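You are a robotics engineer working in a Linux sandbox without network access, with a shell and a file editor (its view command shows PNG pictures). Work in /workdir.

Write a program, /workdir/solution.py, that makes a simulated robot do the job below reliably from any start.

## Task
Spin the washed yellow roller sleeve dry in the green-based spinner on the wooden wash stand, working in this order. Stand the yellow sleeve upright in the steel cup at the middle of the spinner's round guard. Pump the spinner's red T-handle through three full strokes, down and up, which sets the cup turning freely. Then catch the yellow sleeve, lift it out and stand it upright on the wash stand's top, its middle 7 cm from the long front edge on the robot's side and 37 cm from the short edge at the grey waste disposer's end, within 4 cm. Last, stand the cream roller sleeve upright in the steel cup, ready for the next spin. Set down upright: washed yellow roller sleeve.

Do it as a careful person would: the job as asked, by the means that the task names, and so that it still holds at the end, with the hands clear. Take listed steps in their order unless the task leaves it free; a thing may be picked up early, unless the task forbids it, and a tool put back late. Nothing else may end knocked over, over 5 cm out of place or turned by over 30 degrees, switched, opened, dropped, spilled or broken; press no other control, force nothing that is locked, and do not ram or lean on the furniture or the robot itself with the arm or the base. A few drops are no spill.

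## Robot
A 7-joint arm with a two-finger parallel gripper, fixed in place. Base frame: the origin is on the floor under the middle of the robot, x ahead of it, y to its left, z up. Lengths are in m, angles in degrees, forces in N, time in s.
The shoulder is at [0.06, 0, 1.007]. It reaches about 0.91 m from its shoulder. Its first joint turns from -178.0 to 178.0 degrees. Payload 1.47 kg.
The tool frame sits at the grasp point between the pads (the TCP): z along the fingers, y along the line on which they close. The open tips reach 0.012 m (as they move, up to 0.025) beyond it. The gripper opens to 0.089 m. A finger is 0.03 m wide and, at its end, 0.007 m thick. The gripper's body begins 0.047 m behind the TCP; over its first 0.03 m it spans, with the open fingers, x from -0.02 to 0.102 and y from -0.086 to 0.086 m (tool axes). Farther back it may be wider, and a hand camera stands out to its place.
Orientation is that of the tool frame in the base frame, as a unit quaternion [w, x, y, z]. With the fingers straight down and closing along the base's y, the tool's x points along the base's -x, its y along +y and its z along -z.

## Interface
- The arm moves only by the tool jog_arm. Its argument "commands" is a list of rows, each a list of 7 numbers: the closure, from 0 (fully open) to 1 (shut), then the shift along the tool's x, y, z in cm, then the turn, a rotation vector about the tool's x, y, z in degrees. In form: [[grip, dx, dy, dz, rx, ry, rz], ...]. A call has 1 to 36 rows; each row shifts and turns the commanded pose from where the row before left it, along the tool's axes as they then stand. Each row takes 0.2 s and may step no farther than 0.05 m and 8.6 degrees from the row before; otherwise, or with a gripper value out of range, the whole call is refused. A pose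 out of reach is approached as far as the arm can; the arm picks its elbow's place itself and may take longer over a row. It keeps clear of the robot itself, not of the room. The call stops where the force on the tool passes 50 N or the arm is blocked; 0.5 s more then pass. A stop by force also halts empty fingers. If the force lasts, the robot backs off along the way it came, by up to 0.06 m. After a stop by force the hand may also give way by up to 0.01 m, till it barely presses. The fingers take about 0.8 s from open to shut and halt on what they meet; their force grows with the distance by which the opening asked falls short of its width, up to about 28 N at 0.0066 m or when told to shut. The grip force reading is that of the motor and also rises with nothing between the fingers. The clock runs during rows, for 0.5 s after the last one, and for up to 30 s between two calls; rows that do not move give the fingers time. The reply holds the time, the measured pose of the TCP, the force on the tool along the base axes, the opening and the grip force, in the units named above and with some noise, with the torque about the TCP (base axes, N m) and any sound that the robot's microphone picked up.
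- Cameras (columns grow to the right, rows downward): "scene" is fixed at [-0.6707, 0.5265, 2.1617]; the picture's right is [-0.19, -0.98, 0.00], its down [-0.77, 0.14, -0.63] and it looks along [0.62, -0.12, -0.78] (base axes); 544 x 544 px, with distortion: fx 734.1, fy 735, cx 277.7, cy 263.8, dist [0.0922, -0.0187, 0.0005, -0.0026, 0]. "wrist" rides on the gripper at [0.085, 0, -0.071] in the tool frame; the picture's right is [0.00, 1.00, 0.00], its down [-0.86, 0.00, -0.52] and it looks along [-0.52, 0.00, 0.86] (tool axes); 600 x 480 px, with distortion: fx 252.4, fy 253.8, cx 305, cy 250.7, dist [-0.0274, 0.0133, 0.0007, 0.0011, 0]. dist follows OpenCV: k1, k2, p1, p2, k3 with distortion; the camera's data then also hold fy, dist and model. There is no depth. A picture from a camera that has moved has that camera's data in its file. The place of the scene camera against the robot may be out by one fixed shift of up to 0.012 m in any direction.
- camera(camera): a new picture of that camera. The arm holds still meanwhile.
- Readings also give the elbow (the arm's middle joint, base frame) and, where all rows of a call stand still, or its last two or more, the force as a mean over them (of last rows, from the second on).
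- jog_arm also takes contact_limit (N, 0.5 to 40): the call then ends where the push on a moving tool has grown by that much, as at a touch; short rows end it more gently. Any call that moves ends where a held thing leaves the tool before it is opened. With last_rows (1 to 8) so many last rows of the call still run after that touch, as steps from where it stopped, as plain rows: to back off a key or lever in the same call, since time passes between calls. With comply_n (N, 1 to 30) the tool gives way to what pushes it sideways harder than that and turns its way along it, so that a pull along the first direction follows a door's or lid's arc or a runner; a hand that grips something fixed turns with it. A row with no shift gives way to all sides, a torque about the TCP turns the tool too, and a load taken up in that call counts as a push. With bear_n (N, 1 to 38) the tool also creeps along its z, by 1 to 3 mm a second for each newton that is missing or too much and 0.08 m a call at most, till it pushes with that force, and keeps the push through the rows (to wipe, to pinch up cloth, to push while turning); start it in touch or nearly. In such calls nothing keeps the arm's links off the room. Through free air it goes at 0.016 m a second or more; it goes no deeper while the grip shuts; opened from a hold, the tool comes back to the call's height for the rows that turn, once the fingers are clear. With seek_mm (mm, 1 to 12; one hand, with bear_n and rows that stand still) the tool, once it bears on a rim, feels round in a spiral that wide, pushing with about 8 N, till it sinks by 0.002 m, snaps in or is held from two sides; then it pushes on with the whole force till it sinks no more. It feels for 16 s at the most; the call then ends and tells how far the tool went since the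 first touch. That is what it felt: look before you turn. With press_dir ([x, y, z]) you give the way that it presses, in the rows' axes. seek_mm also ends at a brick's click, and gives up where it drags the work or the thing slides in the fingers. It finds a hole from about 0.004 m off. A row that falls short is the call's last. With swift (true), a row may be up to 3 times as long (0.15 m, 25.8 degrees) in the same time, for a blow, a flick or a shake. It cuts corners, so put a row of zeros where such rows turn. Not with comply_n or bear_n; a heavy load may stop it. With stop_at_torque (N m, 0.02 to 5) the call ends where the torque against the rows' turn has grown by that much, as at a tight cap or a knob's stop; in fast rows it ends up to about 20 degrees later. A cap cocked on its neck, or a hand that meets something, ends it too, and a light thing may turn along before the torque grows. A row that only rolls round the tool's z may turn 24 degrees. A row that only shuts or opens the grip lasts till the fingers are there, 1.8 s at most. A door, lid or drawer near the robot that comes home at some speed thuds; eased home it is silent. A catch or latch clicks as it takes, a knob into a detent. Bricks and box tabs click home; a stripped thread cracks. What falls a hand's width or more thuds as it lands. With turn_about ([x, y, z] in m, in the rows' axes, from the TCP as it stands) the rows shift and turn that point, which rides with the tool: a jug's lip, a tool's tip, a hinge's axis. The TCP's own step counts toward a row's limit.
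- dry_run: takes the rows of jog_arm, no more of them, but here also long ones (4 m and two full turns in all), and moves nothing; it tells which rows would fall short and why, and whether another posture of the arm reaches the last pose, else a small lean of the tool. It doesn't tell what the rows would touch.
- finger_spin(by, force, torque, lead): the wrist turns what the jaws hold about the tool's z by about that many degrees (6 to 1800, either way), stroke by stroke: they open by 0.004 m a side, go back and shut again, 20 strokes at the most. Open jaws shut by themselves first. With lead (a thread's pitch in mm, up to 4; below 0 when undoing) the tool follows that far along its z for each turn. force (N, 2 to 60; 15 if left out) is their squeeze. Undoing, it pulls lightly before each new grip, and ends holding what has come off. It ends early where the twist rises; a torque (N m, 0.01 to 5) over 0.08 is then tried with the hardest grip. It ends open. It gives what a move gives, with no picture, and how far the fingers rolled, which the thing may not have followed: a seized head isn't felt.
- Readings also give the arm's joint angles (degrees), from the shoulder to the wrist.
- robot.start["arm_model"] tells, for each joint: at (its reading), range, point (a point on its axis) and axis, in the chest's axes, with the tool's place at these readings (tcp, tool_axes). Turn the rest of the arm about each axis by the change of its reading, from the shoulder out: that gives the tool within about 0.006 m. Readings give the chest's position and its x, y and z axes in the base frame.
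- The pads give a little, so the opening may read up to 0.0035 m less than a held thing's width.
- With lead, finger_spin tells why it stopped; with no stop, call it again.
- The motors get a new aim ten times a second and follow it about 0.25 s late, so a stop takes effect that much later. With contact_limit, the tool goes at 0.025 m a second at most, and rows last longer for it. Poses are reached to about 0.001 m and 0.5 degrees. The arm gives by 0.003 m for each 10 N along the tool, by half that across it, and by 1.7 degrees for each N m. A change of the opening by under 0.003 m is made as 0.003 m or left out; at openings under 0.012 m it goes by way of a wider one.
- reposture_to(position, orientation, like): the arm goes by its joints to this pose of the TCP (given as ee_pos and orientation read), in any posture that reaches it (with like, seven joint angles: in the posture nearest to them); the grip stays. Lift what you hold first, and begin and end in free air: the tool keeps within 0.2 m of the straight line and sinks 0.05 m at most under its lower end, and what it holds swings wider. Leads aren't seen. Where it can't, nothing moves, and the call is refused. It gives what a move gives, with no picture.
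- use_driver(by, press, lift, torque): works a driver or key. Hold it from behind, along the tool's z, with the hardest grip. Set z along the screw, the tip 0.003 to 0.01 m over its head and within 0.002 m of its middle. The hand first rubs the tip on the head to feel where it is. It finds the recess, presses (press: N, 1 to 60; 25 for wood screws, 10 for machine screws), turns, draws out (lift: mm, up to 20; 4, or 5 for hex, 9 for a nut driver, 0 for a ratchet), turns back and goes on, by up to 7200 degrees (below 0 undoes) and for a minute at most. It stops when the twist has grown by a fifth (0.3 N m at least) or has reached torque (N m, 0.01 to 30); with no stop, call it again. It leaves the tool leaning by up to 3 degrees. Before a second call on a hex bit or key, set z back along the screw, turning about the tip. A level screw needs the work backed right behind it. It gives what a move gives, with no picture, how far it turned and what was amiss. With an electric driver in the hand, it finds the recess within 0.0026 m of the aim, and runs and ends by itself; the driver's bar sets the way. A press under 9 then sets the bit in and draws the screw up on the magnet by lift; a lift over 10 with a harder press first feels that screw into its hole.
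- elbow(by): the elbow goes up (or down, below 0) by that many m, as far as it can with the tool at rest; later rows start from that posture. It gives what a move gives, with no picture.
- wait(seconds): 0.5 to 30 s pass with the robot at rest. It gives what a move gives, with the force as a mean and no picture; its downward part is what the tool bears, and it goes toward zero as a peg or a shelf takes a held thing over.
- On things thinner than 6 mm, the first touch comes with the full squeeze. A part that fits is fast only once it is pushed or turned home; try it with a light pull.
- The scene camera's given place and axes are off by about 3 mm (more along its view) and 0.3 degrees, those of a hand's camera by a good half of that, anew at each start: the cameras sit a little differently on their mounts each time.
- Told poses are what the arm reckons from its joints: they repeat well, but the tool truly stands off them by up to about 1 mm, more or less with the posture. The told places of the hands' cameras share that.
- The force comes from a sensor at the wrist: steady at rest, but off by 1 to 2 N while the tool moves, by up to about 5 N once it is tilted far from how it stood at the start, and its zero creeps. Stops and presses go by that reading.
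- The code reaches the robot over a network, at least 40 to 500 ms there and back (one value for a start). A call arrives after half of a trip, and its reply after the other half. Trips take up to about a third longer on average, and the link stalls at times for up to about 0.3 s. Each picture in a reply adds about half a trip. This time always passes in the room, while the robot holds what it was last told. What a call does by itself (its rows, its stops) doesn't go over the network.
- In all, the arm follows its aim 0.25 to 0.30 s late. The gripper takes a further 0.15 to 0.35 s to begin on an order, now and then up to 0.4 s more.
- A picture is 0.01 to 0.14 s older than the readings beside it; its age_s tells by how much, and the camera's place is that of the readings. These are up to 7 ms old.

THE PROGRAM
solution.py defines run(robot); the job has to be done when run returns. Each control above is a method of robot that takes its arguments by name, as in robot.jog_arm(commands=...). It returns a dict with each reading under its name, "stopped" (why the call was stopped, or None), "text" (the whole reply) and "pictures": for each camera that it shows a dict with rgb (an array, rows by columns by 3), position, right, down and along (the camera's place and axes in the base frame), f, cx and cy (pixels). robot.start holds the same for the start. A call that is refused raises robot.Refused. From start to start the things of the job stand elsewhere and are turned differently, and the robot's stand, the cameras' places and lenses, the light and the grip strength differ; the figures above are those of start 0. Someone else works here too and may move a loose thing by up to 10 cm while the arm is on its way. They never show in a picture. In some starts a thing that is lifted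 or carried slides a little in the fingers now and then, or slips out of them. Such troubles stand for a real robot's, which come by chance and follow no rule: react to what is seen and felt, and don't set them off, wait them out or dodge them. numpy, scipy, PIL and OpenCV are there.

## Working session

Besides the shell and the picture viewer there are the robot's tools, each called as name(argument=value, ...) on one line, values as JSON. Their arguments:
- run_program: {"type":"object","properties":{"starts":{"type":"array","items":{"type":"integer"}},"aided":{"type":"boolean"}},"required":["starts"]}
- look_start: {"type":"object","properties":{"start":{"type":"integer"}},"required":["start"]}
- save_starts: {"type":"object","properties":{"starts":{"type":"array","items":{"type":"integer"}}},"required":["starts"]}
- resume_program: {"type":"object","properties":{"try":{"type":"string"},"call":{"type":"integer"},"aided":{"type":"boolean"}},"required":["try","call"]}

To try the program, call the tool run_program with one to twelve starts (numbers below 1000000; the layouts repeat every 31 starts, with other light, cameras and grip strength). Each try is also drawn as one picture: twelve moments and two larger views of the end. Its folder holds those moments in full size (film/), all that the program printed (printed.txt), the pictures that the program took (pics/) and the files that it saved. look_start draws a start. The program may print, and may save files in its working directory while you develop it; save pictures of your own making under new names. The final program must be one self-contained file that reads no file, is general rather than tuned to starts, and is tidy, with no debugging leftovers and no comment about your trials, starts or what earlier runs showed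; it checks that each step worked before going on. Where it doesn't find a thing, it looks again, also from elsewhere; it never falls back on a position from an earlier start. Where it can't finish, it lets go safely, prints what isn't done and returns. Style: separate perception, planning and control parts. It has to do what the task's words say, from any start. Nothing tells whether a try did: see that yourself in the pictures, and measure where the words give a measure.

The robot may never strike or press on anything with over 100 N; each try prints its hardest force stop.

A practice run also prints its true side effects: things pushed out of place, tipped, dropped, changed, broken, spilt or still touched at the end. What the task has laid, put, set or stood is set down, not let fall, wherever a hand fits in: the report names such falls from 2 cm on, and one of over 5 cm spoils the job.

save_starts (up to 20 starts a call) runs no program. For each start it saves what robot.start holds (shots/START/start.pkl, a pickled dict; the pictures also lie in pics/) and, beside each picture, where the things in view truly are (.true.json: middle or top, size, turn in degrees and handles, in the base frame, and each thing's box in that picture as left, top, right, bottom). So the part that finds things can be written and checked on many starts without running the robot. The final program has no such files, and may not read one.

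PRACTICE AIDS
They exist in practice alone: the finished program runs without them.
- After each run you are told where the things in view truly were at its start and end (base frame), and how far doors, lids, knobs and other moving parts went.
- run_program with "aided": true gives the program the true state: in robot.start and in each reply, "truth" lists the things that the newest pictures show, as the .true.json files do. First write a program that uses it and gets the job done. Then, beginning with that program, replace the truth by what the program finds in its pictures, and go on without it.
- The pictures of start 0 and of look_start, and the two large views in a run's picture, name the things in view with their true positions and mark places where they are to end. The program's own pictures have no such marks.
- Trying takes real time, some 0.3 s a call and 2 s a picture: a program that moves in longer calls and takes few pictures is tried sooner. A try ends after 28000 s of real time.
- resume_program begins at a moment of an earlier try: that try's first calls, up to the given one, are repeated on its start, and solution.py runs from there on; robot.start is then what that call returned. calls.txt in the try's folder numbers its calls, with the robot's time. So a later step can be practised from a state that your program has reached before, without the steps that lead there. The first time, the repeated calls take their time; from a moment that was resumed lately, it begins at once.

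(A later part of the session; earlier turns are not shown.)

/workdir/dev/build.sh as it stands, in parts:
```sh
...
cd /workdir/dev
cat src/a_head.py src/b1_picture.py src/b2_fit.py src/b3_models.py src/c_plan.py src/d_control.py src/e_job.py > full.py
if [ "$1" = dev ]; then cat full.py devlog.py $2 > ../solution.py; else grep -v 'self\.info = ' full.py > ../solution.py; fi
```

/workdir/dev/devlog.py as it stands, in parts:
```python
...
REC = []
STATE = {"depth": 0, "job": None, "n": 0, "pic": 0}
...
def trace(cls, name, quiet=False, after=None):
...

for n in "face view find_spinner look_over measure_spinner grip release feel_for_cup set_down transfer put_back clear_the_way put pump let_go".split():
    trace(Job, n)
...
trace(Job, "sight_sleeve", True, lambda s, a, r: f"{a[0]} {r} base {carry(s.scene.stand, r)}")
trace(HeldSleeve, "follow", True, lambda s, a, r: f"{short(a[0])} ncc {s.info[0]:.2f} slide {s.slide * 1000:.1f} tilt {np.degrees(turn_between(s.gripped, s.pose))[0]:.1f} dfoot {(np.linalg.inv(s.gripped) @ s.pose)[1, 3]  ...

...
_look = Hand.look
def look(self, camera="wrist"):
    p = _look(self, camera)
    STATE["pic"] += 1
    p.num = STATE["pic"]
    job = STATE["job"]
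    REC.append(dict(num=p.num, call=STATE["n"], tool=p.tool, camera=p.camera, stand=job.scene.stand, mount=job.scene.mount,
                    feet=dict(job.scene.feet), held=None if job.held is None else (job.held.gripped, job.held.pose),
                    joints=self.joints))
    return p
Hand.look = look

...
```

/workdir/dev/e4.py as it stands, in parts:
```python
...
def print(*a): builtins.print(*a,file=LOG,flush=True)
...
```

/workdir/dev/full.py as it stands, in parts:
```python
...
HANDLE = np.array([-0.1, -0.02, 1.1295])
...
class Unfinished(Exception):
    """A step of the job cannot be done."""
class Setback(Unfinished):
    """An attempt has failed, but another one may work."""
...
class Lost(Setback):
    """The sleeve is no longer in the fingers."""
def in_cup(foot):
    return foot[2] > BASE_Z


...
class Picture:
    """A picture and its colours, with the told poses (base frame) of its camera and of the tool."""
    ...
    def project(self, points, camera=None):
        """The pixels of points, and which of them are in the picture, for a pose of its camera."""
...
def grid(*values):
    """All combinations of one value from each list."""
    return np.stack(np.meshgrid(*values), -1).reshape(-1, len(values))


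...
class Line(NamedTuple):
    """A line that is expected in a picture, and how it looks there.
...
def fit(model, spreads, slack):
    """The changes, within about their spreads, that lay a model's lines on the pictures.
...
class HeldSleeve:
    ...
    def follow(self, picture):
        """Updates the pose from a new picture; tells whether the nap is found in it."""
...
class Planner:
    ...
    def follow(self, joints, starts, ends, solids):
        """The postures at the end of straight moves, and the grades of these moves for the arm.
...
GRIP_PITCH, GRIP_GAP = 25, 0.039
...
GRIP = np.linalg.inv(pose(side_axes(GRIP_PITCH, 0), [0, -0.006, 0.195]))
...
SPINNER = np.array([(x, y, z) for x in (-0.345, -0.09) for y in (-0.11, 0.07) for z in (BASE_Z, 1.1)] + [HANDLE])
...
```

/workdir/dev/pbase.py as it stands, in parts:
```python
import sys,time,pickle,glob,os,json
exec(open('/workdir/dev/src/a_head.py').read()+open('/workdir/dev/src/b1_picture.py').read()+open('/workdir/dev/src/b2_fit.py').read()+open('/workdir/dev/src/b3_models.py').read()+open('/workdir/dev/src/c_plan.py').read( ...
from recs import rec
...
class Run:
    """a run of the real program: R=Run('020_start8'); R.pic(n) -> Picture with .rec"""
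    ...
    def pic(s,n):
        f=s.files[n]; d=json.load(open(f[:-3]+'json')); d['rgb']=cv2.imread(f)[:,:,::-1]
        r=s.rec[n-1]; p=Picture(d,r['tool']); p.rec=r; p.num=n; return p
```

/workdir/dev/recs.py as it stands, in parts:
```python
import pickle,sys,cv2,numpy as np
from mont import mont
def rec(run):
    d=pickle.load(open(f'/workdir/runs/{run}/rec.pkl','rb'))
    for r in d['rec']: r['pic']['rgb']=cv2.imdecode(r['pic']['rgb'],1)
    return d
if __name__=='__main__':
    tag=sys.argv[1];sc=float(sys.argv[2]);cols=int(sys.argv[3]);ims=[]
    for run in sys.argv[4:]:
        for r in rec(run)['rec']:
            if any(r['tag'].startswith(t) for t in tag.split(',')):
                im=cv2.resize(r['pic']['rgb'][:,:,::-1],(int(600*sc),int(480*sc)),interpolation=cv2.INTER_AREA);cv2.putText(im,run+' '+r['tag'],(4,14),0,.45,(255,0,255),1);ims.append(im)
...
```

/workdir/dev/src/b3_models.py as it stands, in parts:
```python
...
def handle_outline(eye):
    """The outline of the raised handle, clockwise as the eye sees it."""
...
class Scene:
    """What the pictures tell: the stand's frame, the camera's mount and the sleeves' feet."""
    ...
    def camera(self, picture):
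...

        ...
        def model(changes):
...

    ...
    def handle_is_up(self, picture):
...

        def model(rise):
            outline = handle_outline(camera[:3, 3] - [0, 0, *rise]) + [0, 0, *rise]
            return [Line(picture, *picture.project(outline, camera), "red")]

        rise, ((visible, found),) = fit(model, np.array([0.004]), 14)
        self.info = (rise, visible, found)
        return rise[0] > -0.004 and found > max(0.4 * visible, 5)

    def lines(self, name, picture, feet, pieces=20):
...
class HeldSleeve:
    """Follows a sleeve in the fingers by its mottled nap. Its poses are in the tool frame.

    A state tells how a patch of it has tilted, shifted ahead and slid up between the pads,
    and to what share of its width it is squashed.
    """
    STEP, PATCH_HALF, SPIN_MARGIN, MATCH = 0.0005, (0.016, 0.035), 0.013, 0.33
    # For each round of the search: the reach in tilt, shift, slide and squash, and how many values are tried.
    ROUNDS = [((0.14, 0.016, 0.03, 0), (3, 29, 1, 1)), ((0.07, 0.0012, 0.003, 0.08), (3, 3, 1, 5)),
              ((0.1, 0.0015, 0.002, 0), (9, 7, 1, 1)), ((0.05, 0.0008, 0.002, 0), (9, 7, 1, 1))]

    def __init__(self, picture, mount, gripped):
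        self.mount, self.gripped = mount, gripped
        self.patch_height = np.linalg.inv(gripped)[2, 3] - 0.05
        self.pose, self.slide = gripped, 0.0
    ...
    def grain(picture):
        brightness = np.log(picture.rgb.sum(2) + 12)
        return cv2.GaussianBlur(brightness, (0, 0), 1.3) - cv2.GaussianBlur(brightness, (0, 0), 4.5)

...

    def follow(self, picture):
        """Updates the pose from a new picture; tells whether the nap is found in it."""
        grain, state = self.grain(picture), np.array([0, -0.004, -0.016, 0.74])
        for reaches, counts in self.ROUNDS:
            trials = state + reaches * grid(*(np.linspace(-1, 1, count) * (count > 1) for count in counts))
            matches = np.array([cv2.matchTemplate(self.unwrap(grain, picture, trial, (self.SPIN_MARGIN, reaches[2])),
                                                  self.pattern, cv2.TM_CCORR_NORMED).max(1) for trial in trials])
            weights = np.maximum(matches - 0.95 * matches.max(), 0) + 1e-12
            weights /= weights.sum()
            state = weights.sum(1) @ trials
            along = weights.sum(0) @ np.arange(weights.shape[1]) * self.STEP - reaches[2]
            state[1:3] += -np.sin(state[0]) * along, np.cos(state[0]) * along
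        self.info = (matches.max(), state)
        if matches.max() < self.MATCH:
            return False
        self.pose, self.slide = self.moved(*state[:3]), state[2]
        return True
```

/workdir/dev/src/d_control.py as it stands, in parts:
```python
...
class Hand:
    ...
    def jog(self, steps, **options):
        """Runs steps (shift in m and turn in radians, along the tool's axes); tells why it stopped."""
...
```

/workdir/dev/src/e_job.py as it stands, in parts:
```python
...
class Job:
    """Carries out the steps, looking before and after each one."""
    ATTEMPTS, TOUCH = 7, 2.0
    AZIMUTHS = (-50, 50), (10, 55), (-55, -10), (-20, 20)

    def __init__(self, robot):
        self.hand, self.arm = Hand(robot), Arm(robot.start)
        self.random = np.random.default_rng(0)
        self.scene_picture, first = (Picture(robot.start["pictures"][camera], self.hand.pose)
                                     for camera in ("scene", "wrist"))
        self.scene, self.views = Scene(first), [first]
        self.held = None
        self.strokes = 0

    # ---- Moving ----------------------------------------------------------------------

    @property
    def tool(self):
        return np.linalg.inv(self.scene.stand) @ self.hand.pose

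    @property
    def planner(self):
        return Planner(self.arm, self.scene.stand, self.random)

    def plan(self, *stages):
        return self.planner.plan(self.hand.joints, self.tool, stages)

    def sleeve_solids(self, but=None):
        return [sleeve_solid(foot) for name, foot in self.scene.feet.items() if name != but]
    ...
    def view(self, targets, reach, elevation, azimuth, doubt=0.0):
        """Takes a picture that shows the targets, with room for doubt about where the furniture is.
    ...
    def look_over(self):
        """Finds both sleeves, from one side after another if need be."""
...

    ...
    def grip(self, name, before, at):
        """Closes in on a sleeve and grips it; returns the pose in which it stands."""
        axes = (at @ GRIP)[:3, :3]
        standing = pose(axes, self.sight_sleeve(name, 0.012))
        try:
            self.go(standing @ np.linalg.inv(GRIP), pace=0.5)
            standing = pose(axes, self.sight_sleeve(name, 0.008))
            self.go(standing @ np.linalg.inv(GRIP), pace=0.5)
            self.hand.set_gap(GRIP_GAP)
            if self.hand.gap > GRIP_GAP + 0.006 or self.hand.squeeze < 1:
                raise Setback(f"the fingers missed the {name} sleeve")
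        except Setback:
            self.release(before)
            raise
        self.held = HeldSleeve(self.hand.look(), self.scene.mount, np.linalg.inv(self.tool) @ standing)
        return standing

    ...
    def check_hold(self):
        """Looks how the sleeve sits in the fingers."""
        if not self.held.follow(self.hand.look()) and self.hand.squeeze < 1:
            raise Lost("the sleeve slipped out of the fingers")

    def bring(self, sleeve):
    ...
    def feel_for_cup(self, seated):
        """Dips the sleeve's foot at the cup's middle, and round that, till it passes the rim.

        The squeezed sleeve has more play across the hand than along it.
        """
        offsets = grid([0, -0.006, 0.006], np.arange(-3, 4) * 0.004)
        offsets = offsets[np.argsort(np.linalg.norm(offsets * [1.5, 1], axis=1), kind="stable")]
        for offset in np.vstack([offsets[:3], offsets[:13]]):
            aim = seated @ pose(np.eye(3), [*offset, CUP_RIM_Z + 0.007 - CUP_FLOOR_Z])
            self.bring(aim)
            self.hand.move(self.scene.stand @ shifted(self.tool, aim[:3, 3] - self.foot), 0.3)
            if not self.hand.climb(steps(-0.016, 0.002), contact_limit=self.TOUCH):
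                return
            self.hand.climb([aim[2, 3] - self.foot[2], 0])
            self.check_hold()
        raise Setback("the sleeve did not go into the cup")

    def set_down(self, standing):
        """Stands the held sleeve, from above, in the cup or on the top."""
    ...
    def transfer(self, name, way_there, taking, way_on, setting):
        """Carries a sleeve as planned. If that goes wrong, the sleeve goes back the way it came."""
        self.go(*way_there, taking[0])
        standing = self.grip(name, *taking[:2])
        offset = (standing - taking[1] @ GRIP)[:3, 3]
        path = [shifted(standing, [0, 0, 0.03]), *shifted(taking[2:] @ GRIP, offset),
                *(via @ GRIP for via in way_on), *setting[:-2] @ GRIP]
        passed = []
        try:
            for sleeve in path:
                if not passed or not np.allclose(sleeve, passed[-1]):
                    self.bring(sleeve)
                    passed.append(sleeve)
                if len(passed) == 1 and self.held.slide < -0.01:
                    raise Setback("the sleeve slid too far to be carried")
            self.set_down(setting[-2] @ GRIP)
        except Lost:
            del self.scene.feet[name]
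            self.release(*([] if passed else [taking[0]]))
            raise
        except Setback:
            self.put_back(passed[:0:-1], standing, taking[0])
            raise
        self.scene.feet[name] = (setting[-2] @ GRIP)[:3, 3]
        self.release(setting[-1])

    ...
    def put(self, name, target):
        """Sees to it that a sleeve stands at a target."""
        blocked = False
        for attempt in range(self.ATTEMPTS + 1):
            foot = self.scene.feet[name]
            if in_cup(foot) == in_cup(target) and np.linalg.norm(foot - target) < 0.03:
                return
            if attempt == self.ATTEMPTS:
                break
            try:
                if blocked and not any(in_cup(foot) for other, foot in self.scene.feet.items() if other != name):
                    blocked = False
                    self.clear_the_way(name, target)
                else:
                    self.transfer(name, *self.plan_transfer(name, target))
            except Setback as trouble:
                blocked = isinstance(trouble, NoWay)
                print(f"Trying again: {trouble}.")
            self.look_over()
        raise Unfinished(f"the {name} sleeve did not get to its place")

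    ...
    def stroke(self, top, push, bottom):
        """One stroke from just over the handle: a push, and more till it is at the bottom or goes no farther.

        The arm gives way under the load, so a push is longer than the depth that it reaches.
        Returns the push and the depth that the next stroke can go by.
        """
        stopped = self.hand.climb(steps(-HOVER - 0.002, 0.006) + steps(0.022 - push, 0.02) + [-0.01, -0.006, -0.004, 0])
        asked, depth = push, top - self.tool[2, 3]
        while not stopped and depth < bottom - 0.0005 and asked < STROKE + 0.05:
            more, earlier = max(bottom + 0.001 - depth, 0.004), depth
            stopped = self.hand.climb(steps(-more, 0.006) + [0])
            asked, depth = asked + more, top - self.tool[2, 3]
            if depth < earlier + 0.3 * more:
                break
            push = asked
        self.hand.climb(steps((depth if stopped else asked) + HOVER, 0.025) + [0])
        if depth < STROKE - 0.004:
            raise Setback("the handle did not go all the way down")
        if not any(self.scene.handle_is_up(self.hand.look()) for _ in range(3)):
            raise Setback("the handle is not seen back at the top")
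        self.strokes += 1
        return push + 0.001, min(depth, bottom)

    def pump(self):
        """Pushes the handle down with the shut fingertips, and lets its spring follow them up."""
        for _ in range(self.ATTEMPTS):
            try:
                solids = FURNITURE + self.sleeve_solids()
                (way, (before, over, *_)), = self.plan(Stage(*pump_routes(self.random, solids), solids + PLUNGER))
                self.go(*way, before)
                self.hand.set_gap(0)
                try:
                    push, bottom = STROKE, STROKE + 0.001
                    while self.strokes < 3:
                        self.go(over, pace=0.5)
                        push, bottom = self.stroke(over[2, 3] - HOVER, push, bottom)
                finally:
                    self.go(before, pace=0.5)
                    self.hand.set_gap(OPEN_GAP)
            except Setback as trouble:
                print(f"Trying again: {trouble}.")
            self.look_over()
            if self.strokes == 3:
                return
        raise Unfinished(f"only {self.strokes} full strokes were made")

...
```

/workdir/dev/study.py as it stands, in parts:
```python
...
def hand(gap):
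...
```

run_program(starts=[152,96,45,134], aided=true)

```text
start 152: the program ran to its end; ended at 179 s after 104 calls; force stops 0; side effects: wet sleeve is still touched; picture: runs/028_start152/film.png
truly, at the start (base frame, m): washed roller sleeve middle [0.569, -0.18, 1.014], turned 65.0 degrees; roller spinner cup top [0.71, 0.11, 0.952], turned -90.0 degrees; roller spinner plunger middle [0.71, -0.04, 1.122], slid to -0.0 (shut 0.0, open 0.08); wash stand top top [0.73, -0.14, 0.9], turned -90.0 degrees; roller sleeve middle [0.556, -0.039, 1.014], turned -70.0 degrees; water heater switch middle [0.671, -0.05, 1.415], turned to -7.0 degrees (shut -7.0, open 7.0)
truly, at the end (base frame, m): washed roller sleeve middle [0.702, 0.109, 1.144], turned 48.0 degrees; roller sleeve middle [0.556, -0.039, 1.014], turned -70.0 degrees; water heater thermostat middle [0.665, 0.12, 1.405], turned to 0.0 degrees (shut 0.0, open 160.0); water heater inlet valve middle [0.868, 0.107, 1.23], turned to 90.0 degrees (shut 90.0, open 0.0); water heater switch middle [0.671, -0.05, 1.415], turned to -7.0 degrees (shut -7.0, open 7.0); roller spinner spindle middle [0.71, 0.11, 0.97], turned to 1.5 degrees (shut 0.0, open 360.0)
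truly, parts that move: roller spinner plunger slides from 0 (shut) to 80 (open) mm: -0 at the start, -0 to -0 on the way, -0 at the end; water heater switch turns from -7 (shut) to 7 (open) degrees: -7 at the start, -7 to -7 on the way, -7 at the end; water heater thermostat turns from 0 (shut) to 160 (open) degrees: 0 at the start, 0 to 0 on the way, 0 at the end; roller spinner spindle turns from 0 (shut) to 360 (open) degrees: 0 at the start, 0 to 2.1 on the way, 1.5 at the end; water heater inlet valve turns from 90 (shut) to 0 (open) degrees: 90 at the start, 90 to 90 on the way, 90 at the end; waste disposer reset button slides from 0 (shut) to 3 (open) mm: -0 at the start, -0 to -0 on the way, -0 at the end; waste disposer shaft turns from 0 (shut) to 360 (open) degrees: 0 at the start, 0 to 0 on the way, 0 at the end; waste disposer switch turns from -7 (shut) to 7 (open) degrees: -7 at the start, -7 to -7 on the way, -7 at the end
Stopped, as experiment over. Not done: standing the yellow sleeve in the cup; pumping three strokes; standing the yellow sleeve on the wash stand; standing the cream sleeve in the cup; checking that the yellow sleeve is still in its place.

start 96: the program ran to its end; ended at 161 s after 104 calls; force stops 0; side effects: wet sleeve is still touched; picture: runs/028_start96/film.png
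truly, at the start (base frame, m): washed roller sleeve middle [0.258, 0.425, 1.014], turned 154.0 degrees; roller spinner plunger middle [0.283, 0.58, 1.122], slid to -0.0 (shut 0.0, open 0.08); wash stand top top [0.368, 0.523, 0.9], turned -45.0 degrees; roller sleeve middle [0.074, 0.59, 1.014], turned -133.0 degrees; waste disposer reset button middle [0.47, 0.336, 1.162], slid to -0.0 (shut 0.0, open 0.003); waste disposer switch middle [0.492, 0.203, 0.94], turned to -7.0 degrees (shut -7.0, open 7.0); hex crank wrench middle [0.333, 0.296, 0.907], turned -45.0 degrees; waste disposer shaft middle [0.523, 0.339, 0.986], turned to 0.0 degrees (shut 0.0, open 360.0)
truly, at the end (base frame, m): washed roller sleeve middle [0.173, 0.68, 1.143], turned -169.0 degrees; roller spinner plunger middle [0.283, 0.58, 1.122], slid to -0.0 (shut 0.0, open 0.08); roller sleeve middle [0.074, 0.59, 1.014], turned -133.0 degrees; water heater thermostat middle [0.138, 0.661, 1.405], turned to 0.0 degrees (shut 0.0, open 160.0); water heater inlet valve middle [0.291, 0.795, 1.23], turned to 90.0 degrees (shut 90.0, open 0.0); water heater switch middle [0.263, 0.546, 1.415], turned to -7.0 degrees (shut -7.0, open 7.0); roller spinner spindle middle [0.177, 0.686, 0.97], turned to -0.9 degrees (shut 0.0, open 360.0)
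truly, parts that move: roller spinner plunger slides from 0 (shut) to 80 (open) mm: -0 at the start, -0 to -0 on the way, -0 at the end; waste disposer reset button slides from 0 (shut) to 3 (open) mm: -0 at the start, -0 to -0 on the way, -0 at the end; waste disposer switch turns from -7 (shut) to 7 (open) degrees: -7 at the start, -7 to -7 on the way, -7 at the end; waste disposer shaft turns from 0 (shut) to 360 (open) degrees: 0 at the start, 0 to 0 on the way, 0 at the end; water heater switch turns from -7 (shut) to 7 (open) degrees: -7 at the start, -7 to -7 on the way, -7 at the end; water heater thermostat turns from 0 (shut) to 160 (open) degrees: 0 at the start, 0 to 0 on the way, 0 at the end; water heater inlet valve turns from 90 (shut) to 0 (open) degrees: 90 at the start, 90 to 90 on the way, 90 at the end; roller spinner spindle turns from 0 (shut) to 360 (open) degrees: 0 at the start, -1.5 to 1.2 on the way, -0.9 at the end
Stopped, as experiment over. Not done: standing the yellow sleeve in the cup; pumping three strokes; standing the yellow sleeve on the wash stand; standing the cream sleeve in the cup; checking that the yellow sleeve is still in its place.

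start 45: the program ran to its end; ended at 147 s after 98 calls; force stops 0; side effects: wet sleeve is still touched; picture: runs/028_start45/film.png
truly, at the start (base frame, m): washed roller sleeve middle [0.27, -0.457, 1.014], turned 38.0 degrees; roller spinner cup top [0.544, -0.389, 0.952], turned -135.0 degrees; roller spinner plunger middle [0.438, -0.495, 1.122], slid to -0.0 (shut 0.0, open 0.08); wash stand top top [0.382, -0.58, 0.9], turned -135.0 degrees; roller sleeve middle [0.424, -0.305, 1.014], turned -85.0 degrees
truly, at the end (base frame, m): washed roller sleeve middle [0.543, -0.385, 1.145], turned 57.0 degrees; roller spinner cup top [0.544, -0.389, 0.952], turned -138.0 degrees; roller spinner plunger middle [0.438, -0.495, 1.122], slid to -0.0 (shut 0.0, open 0.08); wash stand top top [0.382, -0.58, 0.9], turned -135.0 degrees; roller sleeve middle [0.424, -0.305, 1.014], turned -85.0 degrees; water heater thermostat middle [0.52, -0.35, 1.405], turned to 0.0 degrees (shut 0.0, open 160.0); water heater inlet valve middle [0.653, -0.503, 1.23], turned to 90.0 degrees (shut 90.0, open 0.0); water heater switch middle [0.404, -0.475, 1.415], turned to -7.0 degrees (shut -7.0, open 7.0); roller spinner spindle middle [0.544, -0.389, 0.97], turned to -3.2 degrees (shut 0.0, open 360.0)
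truly, parts that move: roller spinner plunger slides from 0 (shut) to 80 (open) mm: -0 at the start, -0 to -0 on the way, -0 at the end; water heater thermostat turns from 0 (shut) to 160 (open) degrees: 0 at the start, 0 to 0 on the way, 0 at the end; water heater switch turns from -7 (shut) to 7 (open) degrees: -7 at the start, -7 to -7 on the way, -7 at the end; water heater inlet valve turns from 90 (shut) to 0 (open) degrees: 90 at the start, 90 to 90 on the way, 90 at the end; roller spinner spindle turns from 0 (shut) to 360 (open) degrees: 0 at the start, -3.2 to 5 on the way, -3.2 at the end; waste disposer reset button slides from 0 (shut) to 3 (open) mm: -0 at the start, -0 to -0 on the way, -0 at the end; waste disposer shaft turns from 0 (shut) to 360 (open) degrees: 0 at the start, 0 to 0 on the way, 0 at the end; waste disposer switch turns from -7 (shut) to 7 (open) degrees: -7 at the start, -7 to -7 on the way, -7 at the end
Stopped, as experiment over. Not done: standing the yellow sleeve in the cup; pumping three strokes; standing the yellow sleeve on the wash stand; standing the cream sleeve in the cup; checking that the yellow sleeve is still in its place.

start 134: the program ran to its end; ended at 163 s after 101 calls; force stops 0; side effects: wet sleeve is still touched; picture: runs/028_start134/film.png
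truly, at the start (base frame, m): washed roller sleeve middle [0.361, 0.218, 1.014], turned 92.0 degrees; roller spinner plunger middle [0.51, 0.11, 1.122], slid to -0.0 (shut 0.0, open 0.08); wash stand top top [0.53, 0.01, 0.9], turned -90.0 degrees; roller sleeve middle [0.375, 0.385, 1.014], turned -90.0 degrees; water heater switch middle [0.471, 0.1, 1.415], turned to -7.0 degrees (shut -7.0, open 7.0); water heater thermostat middle [0.465, 0.27, 1.405], turned to 0.0 degrees (shut 0.0, open 160.0); waste disposer reset button middle [0.47, -0.195, 1.162], slid to -0.0 (shut 0.0, open 0.003); water heater inlet valve middle [0.668, 0.257, 1.23], turned to 90.0 degrees (shut 90.0, open 0.0)
truly, at the end (base frame, m): washed roller sleeve middle [0.509, 0.262, 1.143], turned 111.0 degrees; roller spinner plunger middle [0.51, 0.11, 1.122], slid to -0.0 (shut 0.0, open 0.08); wash stand top top [0.53, 0.01, 0.9], turned -90.0 degrees; roller sleeve middle [0.375, 0.385, 1.014], turned -90.0 degrees; water heater thermostat middle [0.465, 0.27, 1.405], turned to 0.0 degrees (shut 0.0, open 160.0); water heater switch middle [0.471, 0.1, 1.415], turned to -7.0 degrees (shut -7.0, open 7.0); roller spinner spindle middle [0.51, 0.26, 0.97], turned to 6.7 degrees (shut 0.0, open 360.0)
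truly, parts that move: roller spinner plunger slides from 0 (shut) to 80 (open) mm: -0 at the start, -0 to -0 on the way, -0 at the end; water heater switch turns from -7 (shut) to 7 (open) degrees: -7 at the start, -7 to -7 on the way, -7 at the end; water heater thermostat turns from 0 (shut) to 160 (open) degrees: 0 at the start, 0 to 0 on the way, 0 at the end; waste disposer reset button slides from 0 (shut) to 3 (open) mm: -0 at the start, -0 to -0 on the way, -0 at the end; water heater inlet valve turns from 90 (shut) to 0 (open) degrees: 90 at the start, 90 to 90 on the way, 90 at the end; roller spinner spindle turns from 0 (shut) to 360 (open) degrees: 0 at the start, 0 to 6.9 on the way, 6.7 at the end
Stopped, as experiment over. Not done: standing the yellow sleeve in the cup; pumping three strokes; standing the yellow sleeve on the wash stand; standing the cream sleeve in the cup; checking that the yellow sleeve is still in its place.
```

```bash
cd /workdir; for s in 152 96 45 134; do echo == $s; grep -E 'EXACT|TRUTH|follow' runs/028_start$s/log.txt | cut -c12-260; grep PROBE runs/028_start$s/log.txt | awk '{printf "(%s,%s)%s ", $4,$5,$6}'; echo; done
```

```text
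== 152
     = follow pic8 ncc 0.73 slide 0.0 tilt 2.9 dfoot 6.8 gap 0.0403 sq 2.7 (0.8s)
     EXACT dfoot [ -0.4869   9.0259 -18.3157] tilt [ 4.3272  0.2514 -0.0058] tracked [ -0.      6.834 -18.932] true-mid(sleeve axes) [ 1.76   -1.0314  0.4514] tilt 1 yaw 66.0 handyaw -57
       = follow pic9 ncc 0.74 slide 0.0 tilt 2.9 dfoot 6.8 gap 0.0399 sq 5.5 (0.9s)
       = follow pic10 ncc 0.74 slide 0.0 tilt 2.6 dfoot 6.5 gap 0.0399 sq 5.6 (0.9s)
       = follow pic11 ncc 0.70 slide 0.0 tilt 2.6 dfoot 6.5 gap 0.0399 sq 5.3 (0.8s)
       = follow pic12 ncc 0.74 slide 0.0 tilt 2.3 dfoot 5.9 gap 0.0399 sq 5.5 (0.8s)
       = follow pic13 ncc 0.75 slide 0.0 tilt 2.8 dfoot 6.7 gap 0.0399 sq 5.6 (0.8s)
       = follow pic14 ncc 0.76 slide 0.0 tilt 2.9 dfoot 7.0 gap 0.0399 sq 5.7 (0.8s)
       = follow pic15 ncc 0.73 slide 0.0 tilt 2.8 dfoot 6.7 gap 0.0399 sq 4.9 (0.8s)
         = follow pic16 ncc 0.74 slide 0.0 tilt 2.9 dfoot 6.8 gap 0.0399 sq 5.3 (0.8s)
       TRUTH true-mid(sleeve axes) [ 1.4027 -0.7581  0.7731] tilt 4 yaw 48.0 handyaw -75
       = follow pic17 ncc 0.75 slide 0.0 tilt 2.8 dfoot 6.9 gap 0.0399 sq 6.2 (0.8s)
       TRUTH true-mid(sleeve axes) [ 0.9591 -1.2095  1.1791] tilt 4 yaw 48.0 handyaw -75
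       = follow pic18 ncc 0.73 slide 0.0 tilt 2.7 dfoot 6.7 gap 0.0403 sq 6.3 (0.9s)
       TRUTH true-mid(sleeve axes) [ 0.8428 -1.5432  0.9461] tilt 4 yaw 48.0 handyaw -75
       = follow pic19 ncc 0.74 slide 0.0 tilt 2.8 dfoot 7.1 gap 0.0403 sq 5.3 (0.7s)
       TRUTH true-mid(sleeve axes) [ 0.3292 -0.5393  0.7827] tilt 4 yaw 48.0 handyaw -75
       = follow pic20 ncc 0.76 slide 0.0 tilt 3.1 dfoot 8.0 gap 0.0403 sq 5.7 (0.7s)
       TRUTH true-mid(sleeve axes) [ 0.5338 -1.3751  1.179 ] tilt 4 yaw 48.0 handyaw -75
(0,0)IN (0,2)IN (0,-2)IN (0,4)IN (0,-4)IN (0,6)MISS (3,0)IN (-3,0)IN (5,0)IN (-5,0)IN (7,0)MISS (-7,0)IN (3,3)MISS (-3,3)IN (3,-3)IN (-3,-3)IN (-6,4)MISS (6,4)MISS (6,-4)IN (-6,-4)MISS (0,0)IN 
== 96
     = follow pic8 ncc 0.75 slide 0.0 tilt 3.9 dfoot 8.7 gap 0.0405 sq 4.3 (0.8s)
     EXACT dfoot [ -0.0077   8.9729 -19.23  ] tilt [ 4.4677  0.1662 -0.0076] tracked [  0.       8.668  -18.5078] true-mid(sleeve axes) [-0.2566  1.8983 -0.7194] tilt 1 yaw 156.0 handyaw -37
       = follow pic9 ncc 0.74 slide 0.0 tilt 4.1 dfoot 9.5 gap 0.0405 sq 4.1 (0.8s)
       = follow pic10 ncc 0.75 slide 0.0 tilt 4.1 dfoot 9.4 gap 0.0405 sq 4.4 (0.8s)
       = follow pic11 ncc 0.75 slide 0.0 tilt 4.2 dfoot 9.7 gap 0.0405 sq 4.5 (0.8s)
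       = follow pic12 ncc 0.71 slide 0.0 tilt 4.6 dfoot 10.2 gap 0.0399 sq 3.6 (0.8s)
       = follow pic13 ncc 0.71 slide 0.0 tilt 5.3 dfoot 11.4 gap 0.0399 sq 3.9 (0.9s)
       = follow pic14 ncc 0.71 slide 0.0 tilt 4.5 dfoot 10.1 gap 0.0399 sq 4.1 (0.8s)
         = follow pic15 ncc 0.71 slide 0.0 tilt 5.2 dfoot 11.3 gap 0.0399 sq 4.2 (0.8s)
       TRUTH true-mid(sleeve axes) [-0.3642  2.3715 -1.2084] tilt 5 yaw -178.0 handyaw -15
       = follow pic16 ncc 0.69 slide 0.0 tilt 5.8 dfoot 13.1 gap 0.0399 sq 3.8 (0.7s)
       TRUTH true-mid(sleeve axes) [-1.7756  2.0117 -1.7646] tilt 6 yaw -177.0 handyaw -15
       = follow pic17 ncc 0.64 slide 0.0 tilt 7.1 dfoot 17.3 gap 0.0399 sq 3.6 (0.8s)
       TRUTH true-mid(sleeve axes) [-1.6407  2.0317 -2.0844] tilt 7 yaw -175.0 handyaw -15
       = follow pic18 ncc 0.63 slide 0.0 tilt 8.3 dfoot 21.3 gap 0.0399 sq 3.9 (0.9s)
       TRUTH true-mid(sleeve axes) [-1.8138  1.9082 -2.1437] tilt 7 yaw -174.0 handyaw -15
       = follow pic19 ncc 0.61 slide 0.0 tilt 9.2 dfoot 23.2 gap 0.0396 sq 3.0 (0.6s)
       TRUTH true-mid(sleeve axes) [-0.9385  1.582  -2.0561] tilt 8 yaw -170.0 handyaw -15
(0,0)IN (0,2)MISS (0,-2)IN (0,4)MISS (0,-4)MISS (0,6)MISS (3,0)MISS (-3,0)MISS (5,0)MISS (-5,0)MISS (7,0)MISS (-7,0)MISS (3,3)MISS (-3,3)MISS (3,-3)MISS (-3,-3)MISS (-6,4)MISS (6,4)MISS (6,-4)MISS (-6,-4)MISS (0,0)MISS 
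== 45
     = follow pic8 ncc 0.68 slide 0.0 tilt 3.3 dfoot 5.6 gap 0.0396 sq 3.1 (0.8s)
     EXACT dfoot [  0.1173   7.5149 -19.7008] tilt [ 4.1825  0.035  -0.0279] tracked [  0.       5.6122 -19.8814] true-mid(sleeve axes) [0.0861 0.4274 0.0624] tilt 0 yaw 41.0 handyaw -165
       = follow pic9 ncc 0.68 slide 0.0 tilt 3.3 dfoot 5.9 gap 0.0396 sq 3.0 (0.9s)
       = follow pic10 ncc 0.68 slide 0.0 tilt 3.2 dfoot 5.6 gap 0.0396 sq 2.8 (0.8s)
       = follow pic11 ncc 0.69 slide 0.0 tilt 3.5 dfoot 6.3 gap 0.0400 sq 3.0 (0.8s)
       = follow pic12 ncc 0.68 slide 0.0 tilt 3.1 dfoot 5.3 gap 0.0400 sq 2.8 (0.8s)
       = follow pic13 ncc 0.68 slide 0.0 tilt 3.2 dfoot 5.5 gap 0.0396 sq 3.2 (0.8s)
         = follow pic14 ncc 0.68 slide 0.0 tilt 3.0 dfoot 5.1 gap 0.0400 sq 2.8 (0.8s)
       TRUTH true-mid(sleeve axes) [-0.5416  1.3797 -0.3231] tilt 4 yaw 53.0 handyaw -153
       = follow pic15 ncc 0.68 slide 0.0 tilt 3.8 dfoot 6.9 gap 0.0396 sq 2.7 (0.9s)
       TRUTH true-mid(sleeve axes) [-1.1325  0.8569  0.0818] tilt 4 yaw 54.0 handyaw -153
       = follow pic16 ncc 0.69 slide 0.0 tilt 4.9 dfoot 9.0 gap 0.0396 sq 3.0 (0.8s)
       TRUTH true-mid(sleeve axes) [-0.2273  1.3525 -0.9247] tilt 5 yaw 56.0 handyaw -153
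       = follow pic17 ncc 0.71 slide 0.0 tilt 5.3 dfoot 10.5 gap 0.0396 sq 2.9 (0.7s)
       TRUTH true-mid(sleeve axes) [-0.6737  0.8503 -0.9546] tilt 5 yaw 56.0 handyaw -153
       = follow pic18 ncc 0.70 slide 0.0 tilt 6.1 dfoot 12.6 gap 0.0396 sq 2.6 (0.6s)
       TRUTH true-mid(sleeve axes) [-0.664   0.9006 -1.0493] tilt 6 yaw 57.0 handyaw -153
(0,0)MISS (0,2)MISS (0,-2)IN (0,4)MISS (0,-4)IN (0,6)MISS (3,0)MISS (-3,0)MISS (5,0)MISS (-5,0)MISS (7,0)MISS (-7,0)MISS (3,3)MISS (-3,3)MISS (3,-3)MISS (-3,-3)MISS (-6,4)MISS (6,4)MISS (6,-4)MISS (-6,-4)MISS (0,0)MISS 
== 134
     = follow pic8 ncc 0.80 slide 0.0 tilt 3.9 dfoot 8.8 gap 0.0413 sq 5.2 (0.9s)
     EXACT dfoot [  0.2136   9.8014 -20.2086] tilt [ 4.4451 -0.0255 -0.144 ] tracked [ -0.       8.7674 -19.4468] true-mid(sleeve axes) [ 0.3398  1.5547 -0.8209] tilt 0 yaw 94.0 handyaw -101
       = follow pic9 ncc 0.80 slide 0.0 tilt 3.6 dfoot 8.3 gap 0.0408 sq 3.8 (0.8s)
       = follow pic10 ncc 0.80 slide 0.0 tilt 3.5 dfoot 7.8 gap 0.0408 sq 4.5 (0.8s)
       = follow pic11 ncc 0.79 slide 0.0 tilt 3.7 dfoot 8.5 gap 0.0408 sq 4.9 (0.8s)
       = follow pic12 ncc 0.82 slide 0.0 tilt 3.6 dfoot 8.2 gap 0.0408 sq 4.6 (0.8s)
       = follow pic13 ncc 0.80 slide 0.0 tilt 3.6 dfoot 8.3 gap 0.0408 sq 4.2 (0.8s)
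         = follow pic14 ncc 0.79 slide 0.0 tilt 3.6 dfoot 8.2 gap 0.0408 sq 4.4 (0.8s)
       TRUTH true-mid(sleeve axes) [-0.0561  1.2989 -0.4989] tilt 3 yaw 109.0 handyaw -86
       = follow pic15 ncc 0.80 slide 0.0 tilt 5.0 dfoot 11.4 gap 0.0408 sq 4.4 (0.8s)
       TRUTH true-mid(sleeve axes) [ 0.2766  1.3983 -0.7241] tilt 4 yaw 109.0 handyaw -86
       = follow pic16 ncc 0.79 slide 0.0 tilt 6.5 dfoot 15.3 gap 0.0408 sq 4.5 (0.9s)
       TRUTH true-mid(sleeve axes) [-1.1658  1.2514 -1.7183] tilt 5 yaw 110.0 handyaw -86
       = follow pic17 ncc 0.77 slide 0.0 tilt 7.0 dfoot 16.9 gap 0.0408 sq 4.1 (0.8s)
       TRUTH true-mid(sleeve axes) [-0.6061  1.3584 -2.2649] tilt 5 yaw 110.0 handyaw -86
       = follow pic18 ncc 0.76 slide 0.0 tilt 8.0 dfoot 19.5 gap 0.0408 sq 3.8 (0.6s)
       TRUTH true-mid(sleeve axes) [-0.6354  1.5932 -2.7308] tilt 5 yaw 111.0 handyaw -86
(0,0)IN (0,2)MISS (0,-2)IN (0,4)MISS (0,-4)IN (0,6)MISS (3,0)MISS (-3,0)IN (5,0)MISS (-5,0)MISS (7,0)MISS (-7,0)MISS (3,3)MISS (-3,3)MISS (3,-3)MISS (-3,-3)IN (-6,4)MISS (6,4)MISS (6,-4)MISS (-6,-4)MISS (0,0)MISS 
```

```bash
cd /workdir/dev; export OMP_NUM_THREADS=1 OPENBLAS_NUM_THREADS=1
cat > u3.py <<'E'
from pbase import *
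R=Run('026_start151');a,b,c=[R.pic(n).rgb for n in (16,17,18)]
print('noise',(a-b).std(),(b-c).std(),np.corrcoef((a-b).ravel(),(a-c).ravel())[0,1])
def avg(R,ns):
    p=R.pic(ns[0]);p.rgb=np.mean([R.pic(n).rgb for n in ns],0);return p
R=Run('026_start144')
r=R.rec[7]
for lo,hi in ((1.3,4.5),(1.7,4.5),(2,6),(2.5,7)):
  class H(HeldSleeve):
    @staticmethod
    def grain(picture):
        brightness = np.log(picture.rgb.sum(2) + 12)
        return cv2.GaussianBlur(brightness, (0, 0), lo) - cv2.GaussianBlur(brightness, (0, 0), hi)
  print(lo,hi)
  for ref,cur in (([7],[14]),([7],[15]),([7],[14,15,16,17,18]),([7,8,9,10],[14]),([7,8,9,10],[15]),([7,8,9,10],[14,15,16,17,18]),([29],[35]),([29,30,31],[35]),([29,30,31],[34,35,36,37]),([7,8,9,10],[34,35,36,37])):
    h=H(avg(R,ref),r['mount'],r['held'][0]);h.follow(avg(R,cur));print(' ',ref,cur,round(h.info[0],2),h.info[1]*[57.3,1e3,1e3,1])
E
python u3.py
```

```text
noise 3.9149578 3.6685348 0.596335410821507
1.3 4.5
  [7] [14] 0.29 [-1.903  0.388 -0.725  0.717]
  [7] [15] 0.31 [-1.942  0.47  -0.461  0.73 ]
  [7] [14, 15, 16, 17, 18] 0.36 [ 0.068 -0.151  0.438  0.717]
  [7, 8, 9, 10] [14] 0.44 [-0.878  0.192 -0.326  0.731]
  [7, 8, 9, 10] [15] 0.45 [0.483 0.256 0.401 0.74 ]
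  [7, 8, 9, 10] [14, 15, 16, 17, 18] 0.57 [ 0.391 -0.056  0.498  0.728]
  [29] [35] 0.31 [-2.906 -1.172 -1.114  0.741]
  [29, 30, 31] [35] 0.37 [-0.615 -1.112 -0.258  0.74 ]
  [29, 30, 31] [34, 35, 36, 37] 0.51 [-0.954 -1.028 -0.453  0.729]
  [7, 8, 9, 10] [34, 35, 36, 37] 0.2 [ -5.872   9.484 -13.978   0.7  ]
1.7 4.5
  [7] [14] 0.33 [-1.455  0.523 -0.567  0.719]
  [7] [15] 0.37 [-1.337  0.477 -0.239  0.736]
  [7] [14, 15, 16, 17, 18] 0.4 [ 0.163 -0.197  0.49   0.718]
  [7, 8, 9, 10] [14] 0.49 [-0.706  0.167 -0.258  0.728]
  [7, 8, 9, 10] [15] 0.51 [0.486 0.208 0.417 0.74 ]
  [7, 8, 9, 10] [14, 15, 16, 17, 18] 0.62 [ 0.425 -0.081  0.52   0.728]
  [29] [35] 0.37 [-2.631 -1.258 -0.985  0.74 ]
  [29, 30, 31] [35] 0.43 [-0.735 -1.107 -0.293  0.74 ]
  [29, 30, 31] [34, 35, 36, 37] 0.58 [-0.967 -1.11  -0.441  0.725]
  [7, 8, 9, 10] [34, 35, 36, 37] 0.21 [ -6.363   9.504 -14.138   0.7  ]
2 6
  [7] [14] 0.38 [-1.603  0.809 -0.656  0.73 ]
  [7] [15] 0.42 [-0.074  0.231  0.266  0.74 ]
  [7] [14, 15, 16, 17, 18] 0.43 [ 1.226 -0.513  0.981  0.729]
  [7, 8, 9, 10] [14] 0.54 [-0.55   0.237 -0.194  0.73 ]
  [7, 8, 9, 10] [15] 0.57 [ 0.918 -0.011  0.642  0.74 ]
  [7, 8, 9, 10] [14, 15, 16, 17, 18] 0.63 [ 0.946 -0.281  0.772  0.731]
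  [29] [35] 0.45 [-2.166 -1.439 -0.746  0.74 ]
  [29, 30, 31] [35] 0.52 [-0.83  -1.286 -0.288  0.734]
  [29, 30, 31] [34, 35, 36, 37] 0.66 [-1.286 -1.103 -0.569  0.724]
  [7, 8, 9, 10] [34, 35, 36, 37] 0.22 [ 1.176 -5.16  -3.232  0.66 ]
2.5 7
  [7] [14] 0.39 [-1.292  0.799 -0.506  0.74 ]
  [7] [15] 0.44 [ 1.259 -0.167  0.829  0.75 ]
  [7] [14, 15, 16, 17, 18] 0.44 [ 3.257 -1.512  1.971  0.736]
  [7, 8, 9, 10] [14] 0.56 [-0.204  0.198 -0.035  0.731]
  [7, 8, 9, 10] [15] 0.58 [ 1.591 -0.228  0.955  0.746]
  [7, 8, 9, 10] [14, 15, 16, 17, 18] 0.62 [ 1.954 -0.716  1.254  0.734]
  [29] [35] 0.51 [-2.199 -1.564 -0.711  0.736]
  [29, 30, 31] [35] 0.58 [-1.154 -1.369 -0.38   0.732]
  [29, 30, 31] [34, 35, 36, 37] 0.69 [-1.615 -1.05  -0.722  0.725]
  [7, 8, 9, 10] [34, 35, 36, 37] 0.24 [ 0.952 -3.718 -3.636  0.669]
```

```bash
cd /workdir/dev; cp -r src src_026; python - <<'E'
import re
def sub(f,a,b):
    s=open(f).read(); assert s.count(a)==1,(f,a,s.count(a)); open(f,'w').write(s.replace(a,b))
sub('src/d_control.py','''    def look(self, camera="wrist"):
        return Picture(self.robot.camera(camera=camera)["pictures"][camera], self.pose)
''','''    def look(self, count=1):
        """A picture of the hand's camera; the mean of several has less grain."""
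        shots = [self.robot.camera(camera="wrist")["pictures"]["wrist"] for _ in range(count)]
        return Picture({**shots[-1], "rgb": np.mean([shot["rgb"] for shot in shots], 0)}, self.pose)
''')
sub('src/b3_models.py','STEP, PATCH_HALF, SPIN_MARGIN, MATCH = 0.0005, (0.016, 0.035), 0.013, 0.33','STEP, PATCH_HALF, SPIN_MARGIN = 0.0005, (0.016, 0.035), 0.013')
sub('src/b3_models.py','(0, 0), 1.3) - cv2','(0, 0), 1.5) - cv2')
sub('src/b3_models.py','''    def follow(self, picture):
        """Updates the pose from a new picture; tells whether the nap is found in it."""''','''    def follow(self, picture, least_match):
        """Updates the pose from a new picture; tells whether the nap is found in it."""''')
sub('src/b3_models.py','matches.max() < self.MATCH','matches.max() < least_match')
sub('src/b3_models.py','''        def model(rise):
            outline = handle_outline(camera[:3, 3] - [0, 0, *rise]) + [0, 0, *rise]
            return [Line(picture, *picture.project(outline, camera), "red")]

        rise, ((visible, found),) = fit(model, np.array([0.004]), 14)
        self.info = (rise, visible, found)
        return rise[0] > -0.004 and found > max(0.4 * visible, 5)
''','''        def model(shift):
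            return [Line(picture, *picture.project(handle_outline(camera[:3, 3] - shift) + shift, camera), "red")]

        shift, ((visible, found),) = fit(model, np.array([0.001, 0.001, 0.004]), 14)
        self.info = (shift, visible, found)
        return np.linalg.norm(shift) < 0.005 and found > max(0.4 * visible, 5)
''')
sub('src/e_job.py','ATTEMPTS, TOUCH = 7, 2.0','ATTEMPTS, TOUCH, SHOTS = 7, 2.0, 5')
sub('src/e_job.py','HeldSleeve(self.hand.look(), ','HeldSleeve(self.hand.look(self.SHOTS), ')
sub('src/e_job.py','''        """Looks how the sleeve sits in the fingers."""
        if not self.held.follow(self.hand.look()) and self.hand.squeeze < 1:
            raise Lost("the sleeve slipped out of the fingers")
''','''        """Looks how the sleeve sits in the fingers, with several pictures if one is too grainy."""
        seen = self.held.follow(self.hand.look(), 0.65) or self.held.follow(self.hand.look(self.SHOTS), 0.33)
        if not seen and not self.hand.feels_something():
            raise Lost("the sleeve slipped out of the fingers")
''')
sub('src/e_job.py','self.hand.gap > GRIP_GAP + 0.006 or self.hand.squeeze < 1:','not self.hand.feels_something() or self.hand.gap > GRIP_GAP + 0.006:')
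sub('src/d_control.py','''    @property
    def squeeze(self):
        return self.readings["finger_force"]

''','')
sub('src/d_control.py','''    def look(self''','''    def feels_something(self):
        """Tells whether the fingers press on anything; a low reading is checked by a second one."""
        if self.readings["finger_force"] < 1:
            self.jog(np.zeros((1, 6)))
        return self.readings["finger_force"] >= 1

    def look(self''')
sub('src/e_job.py','''        """Dips the sleeve's foot at the cup's middle, and round that, till it passes the rim.

        The squeezed sleeve has more play across the hand than along it.
        """
        offsets = grid([0, -0.006, 0.006], np.arange(-3, 4) * 0.004)
        offsets = offsets[np.argsort(np.linalg.norm(offsets * [1.5, 1], axis=1), kind="stable")]
        for offset in np.vstack([offsets[:3], offsets[:13]]):
''','''        """Dips the sleeve's foot at the cup's middle, and round that, till it passes the rim.

        The foot's place is less certain along the hand than across it.
        """
        offsets = grid(np.arange(-2, 3), np.arange(-3, 4)) @ [[0.0032, 0.00175], [0, 0.0035]]
        offsets = offsets[np.argsort(np.linalg.norm(offsets * [1.3, 1], axis=1), kind="stable")]
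        for offset in np.vstack([offsets[:3], offsets[:13]]):
''')
sub('src/e_job.py','''        """Carries a sleeve as planned. If that goes wrong, the sleeve goes back the way it came."""''','''        """Carries a sleeve as planned. If that goes wrong, the sleeve goes back the way it came.

        So does one that has slid far in the fingers, unless it is already on its way to the open top.
        """''')
sub('src/e_job.py','''        passed = []
        try:''','''        passed, placed = [], setting[-2] @ GRIP
        try:''')
sub('src/e_job.py','''                if len(passed) == 1 and self.held.slide < -0.01:
                    raise Setback("the sleeve slid too far to be carried")
            self.set_down(setting[-2] @ GRIP)''','''                if self.held.slide < -0.01 and (len(passed) == 1 or in_cup(placed[:3, 3])):
                    raise Setback("the sleeve slid too far to be carried")
            self.set_down(placed)''')
sub('src/e_job.py','(setting[-2] @ GRIP)[:3, 3]','placed[:3, 3]')
sub('src/e_job.py','''        if not any(self.scene.handle_is_up(self.hand.look()) for _ in range(3)):
            raise Setback("the handle is not seen back at the top")
        self.strokes += 1
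        return''','''        self.strokes += 1
        if not self.scene.handle_is_up(self.hand.look()):
            raise Setback("the handle is not seen back at the top")
        return''')
sub('src/e_job.py','''    def pump(self):''','''    def find_handle(self):
        """Makes sure that the handle is at the top, from one side after another if need be."""
        for azimuth in self.AZIMUTHS:
            with suppress(Setback):
                if self.scene.handle_is_up(self.view(SPINNER, (0.27, 0.38), (35, 55), azimuth)):
                    return
        raise Unfinished("the handle has not come back up")

    def pump(self):''')
sub('src/e_job.py','''                print(f"Trying again: {trouble}.")
            self.look_over()
            if self.strokes == 3:''','''                print(f"Looking again: {trouble}.")
                self.find_handle()
            self.look_over()
            if self.strokes == 3:''')
# devlog
sub('devlog.py','''def look(self, camera="wrist"):
    p = _look(self, camera)
    STATE["pic"] += 1
    p.num = STATE["pic"]
    job = STATE["job"]
    REC.append(dict(num=p.num, call=STATE["n"], tool=p.tool, camera=p.camera, stand=job.scene.stand, mount=job.scene.mount,
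                    feet=dict(job.scene.feet), held=None if job.held is None else (job.held.gripped, job.held.pose),
                    joints=self.joints))
    return p
''','''def look(self, count=1):
    p = _look(self, count)
    job = STATE["job"]
    for _ in range(count):
        STATE["pic"] += 1
        p.num = STATE["pic"]
        REC.append(dict(num=p.num, call=STATE["n"], tool=p.tool, camera=p.camera, stand=job.scene.stand, mount=job.scene.mount,
                        feet=dict(job.scene.feet), held=None if job.held is None else (job.held.gripped, job.held.pose),
                        joints=self.joints))
    return p
trace(Hand, "set_gap", True, lambda s, a, r: f"{a[0]} gap {s.gap} force {s.readings['finger_force']}")
trace(Hand, "feels_something", True, lambda s, a, r: f"{r} gap {s.gap} force {s.readings['finger_force']}")
''')
sub('devlog.py',"STATE['job'].hand.squeeze","STATE['job'].hand.readings['finger_force']")
sub('devlog.py','put pump let_go','put pump find_handle let_go')
E
export OMP_NUM_THREADS=1 OPENBLAS_NUM_THREADS=1
cat > h2.py <<'E'
from pbase import *
import re
res={k:[] for k in (0,.004,.008,.015,.03,.08)};far={k:[] for k in res}
H0=HANDLE.copy()
for f in sorted(glob.glob('/workdir/runs/02[26]_*/log.txt')):
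    name=f.split('/')[3];R=Run(name)
    pics=[int(x) for x in re.findall(r'handle_is_up pic(\d+)',open(f).read())]
    if not pics: continue
    r=R.rec[pics[0]-1]
    for n in pics+[2,3]:
        p=R.pic(n);s=Scene(p);s.stand,s.mount=r['stand'],r['mount']
        for k in res:
            HANDLE[:]=H0+[0,0,k];ok=s.handle_is_up(p);(res if n in pics else far)[k].append(ok)
            if k==0 and (not ok or s.info[2]<16 or np.linalg.norm(s.info[0])>.003): print(name,n,ok,s.info[0]*1e3,s.info[1:])
        HANDLE[:]=H0
for k in res: print(k,np.mean(res[k]),np.mean(far[k]),len(res[k]))
E
python h2.py
```

```text
0 1.0 1.0 78
0.004 0.9230769230769231 1.0 78
0.008 0.0 0.0 78
0.015 0.0 0.0 78
0.03 0.0 0.0 78
0.08 0.0 0.0 78
```

```bash
cd /workdir; grep -h -B8 '! transfer' runs/021_start126/log.txt runs/021_start128/log.txt | cut -c1-170; cat > dev/m1.py <<'E'
import glob,re,numpy as np
for d in sorted(glob.glob('/workdir/runs/02[0126]_*/log.txt')):
    last={};held=None
    for l in open(d):
        m=re.search(r'(search_sleeve|sight_sleeve) (\w+) .*?\[([-\d. ]+0\.9\d* *)\]',l[l.find('='):].replace('True [','True (')) 
        if '> transfer' in l: cur=l.split()[4]
        if '> lower' in l: last.pop(cur,None)
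        if m:
            p=np.array(m[3].split(),float)
            if len(p)==3:
                if m[2] in last and np.linalg.norm(p-last[m[2]])>.011: print(d.split('/')[3],l[:12],m[2],last[m[2]],p)
                last[m[2]]=p
E
python dev/m1.py
```

```text
 214.2 c126     = search_sleeve yellow pic43 True [0.4335, 0.1878, 0.9294] [ 0.0293 -0.1292  0.9   ] (0.2s)
 214.2 c126     = search_sleeve cream pic43 True [0.3405, 0.3256, 0.7091] [-0.3176  0.1059  0.9   ] (0.2s)
 214.2 c126   = plan [25, 0.4181, 16.9506] vias [2, 1] (7.7s)
 214.2 c126   > transfer cream [P[-0.0347 -0.2204  1.2595], P[-0.2374 -0.1219  1.1512]]
 235.8 c129     > grip cream P[-0.3516  0.0195  1.1791]
 235.8 c130           fit_sleeve cream pic44 shift [ 0.005 -0.001] share 0.03
 235.8 c130       ! sight_sleeve Setback('the cream sleeve is not where it was seen')
 235.8 c130     ! grip Setback('the cream sleeve is not where it was seen')
 235.8 c130   ! transfer Setback('the cream sleeve is not where it was seen')
--
 232.5 c112     = search_sleeve yellow pic40 True [0.4067, 0.2396, 0.9647] [ 0.0224 -0.1338  0.9   ] (0.2s)
 232.5 c112     = search_sleeve cream pic40 True [0.4063, 0.3222, 0.7455] [-0.2601  0.116   0.9   ] (0.3s)
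 232.5 c112   = plan [29, 0.4006, 10.0256] vias [0, 1] (10.4s)
 232.5 c112   > transfer cream []
 248.2 c113     > grip cream P[-0.2623  0.0199  1.1639]
 248.2 c114           fit_sleeve cream pic41 shift [-0.0013  0.0025] share 0.00
 248.2 c114       ! sight_sleeve Setback('the cream sleeve is not where it was seen')
 248.2 c114     ! grip Setback('the cream sleeve is not where it was seen')
 248.2 c114   ! transfer Setback('the cream sleeve is not where it was seen')
021_start126  241.1 c133  cream [-0.3176  0.1059  0.9   ] [-0.2506 -0.0208  0.952 ]
021_start128  256.6 c117  cream [-0.2601  0.116   0.9   ] [-0.2484 -0.0236  0.952 ]
021_start15  254.8 c134  cream [-0.2969  0.1272  0.9   ] [-0.2514 -0.0203  0.952 ]
022_start141  107.9 c60   yellow [-0.2531 -0.0178  0.952 ] [-0.2433 -0.0288  0.952 ]
```

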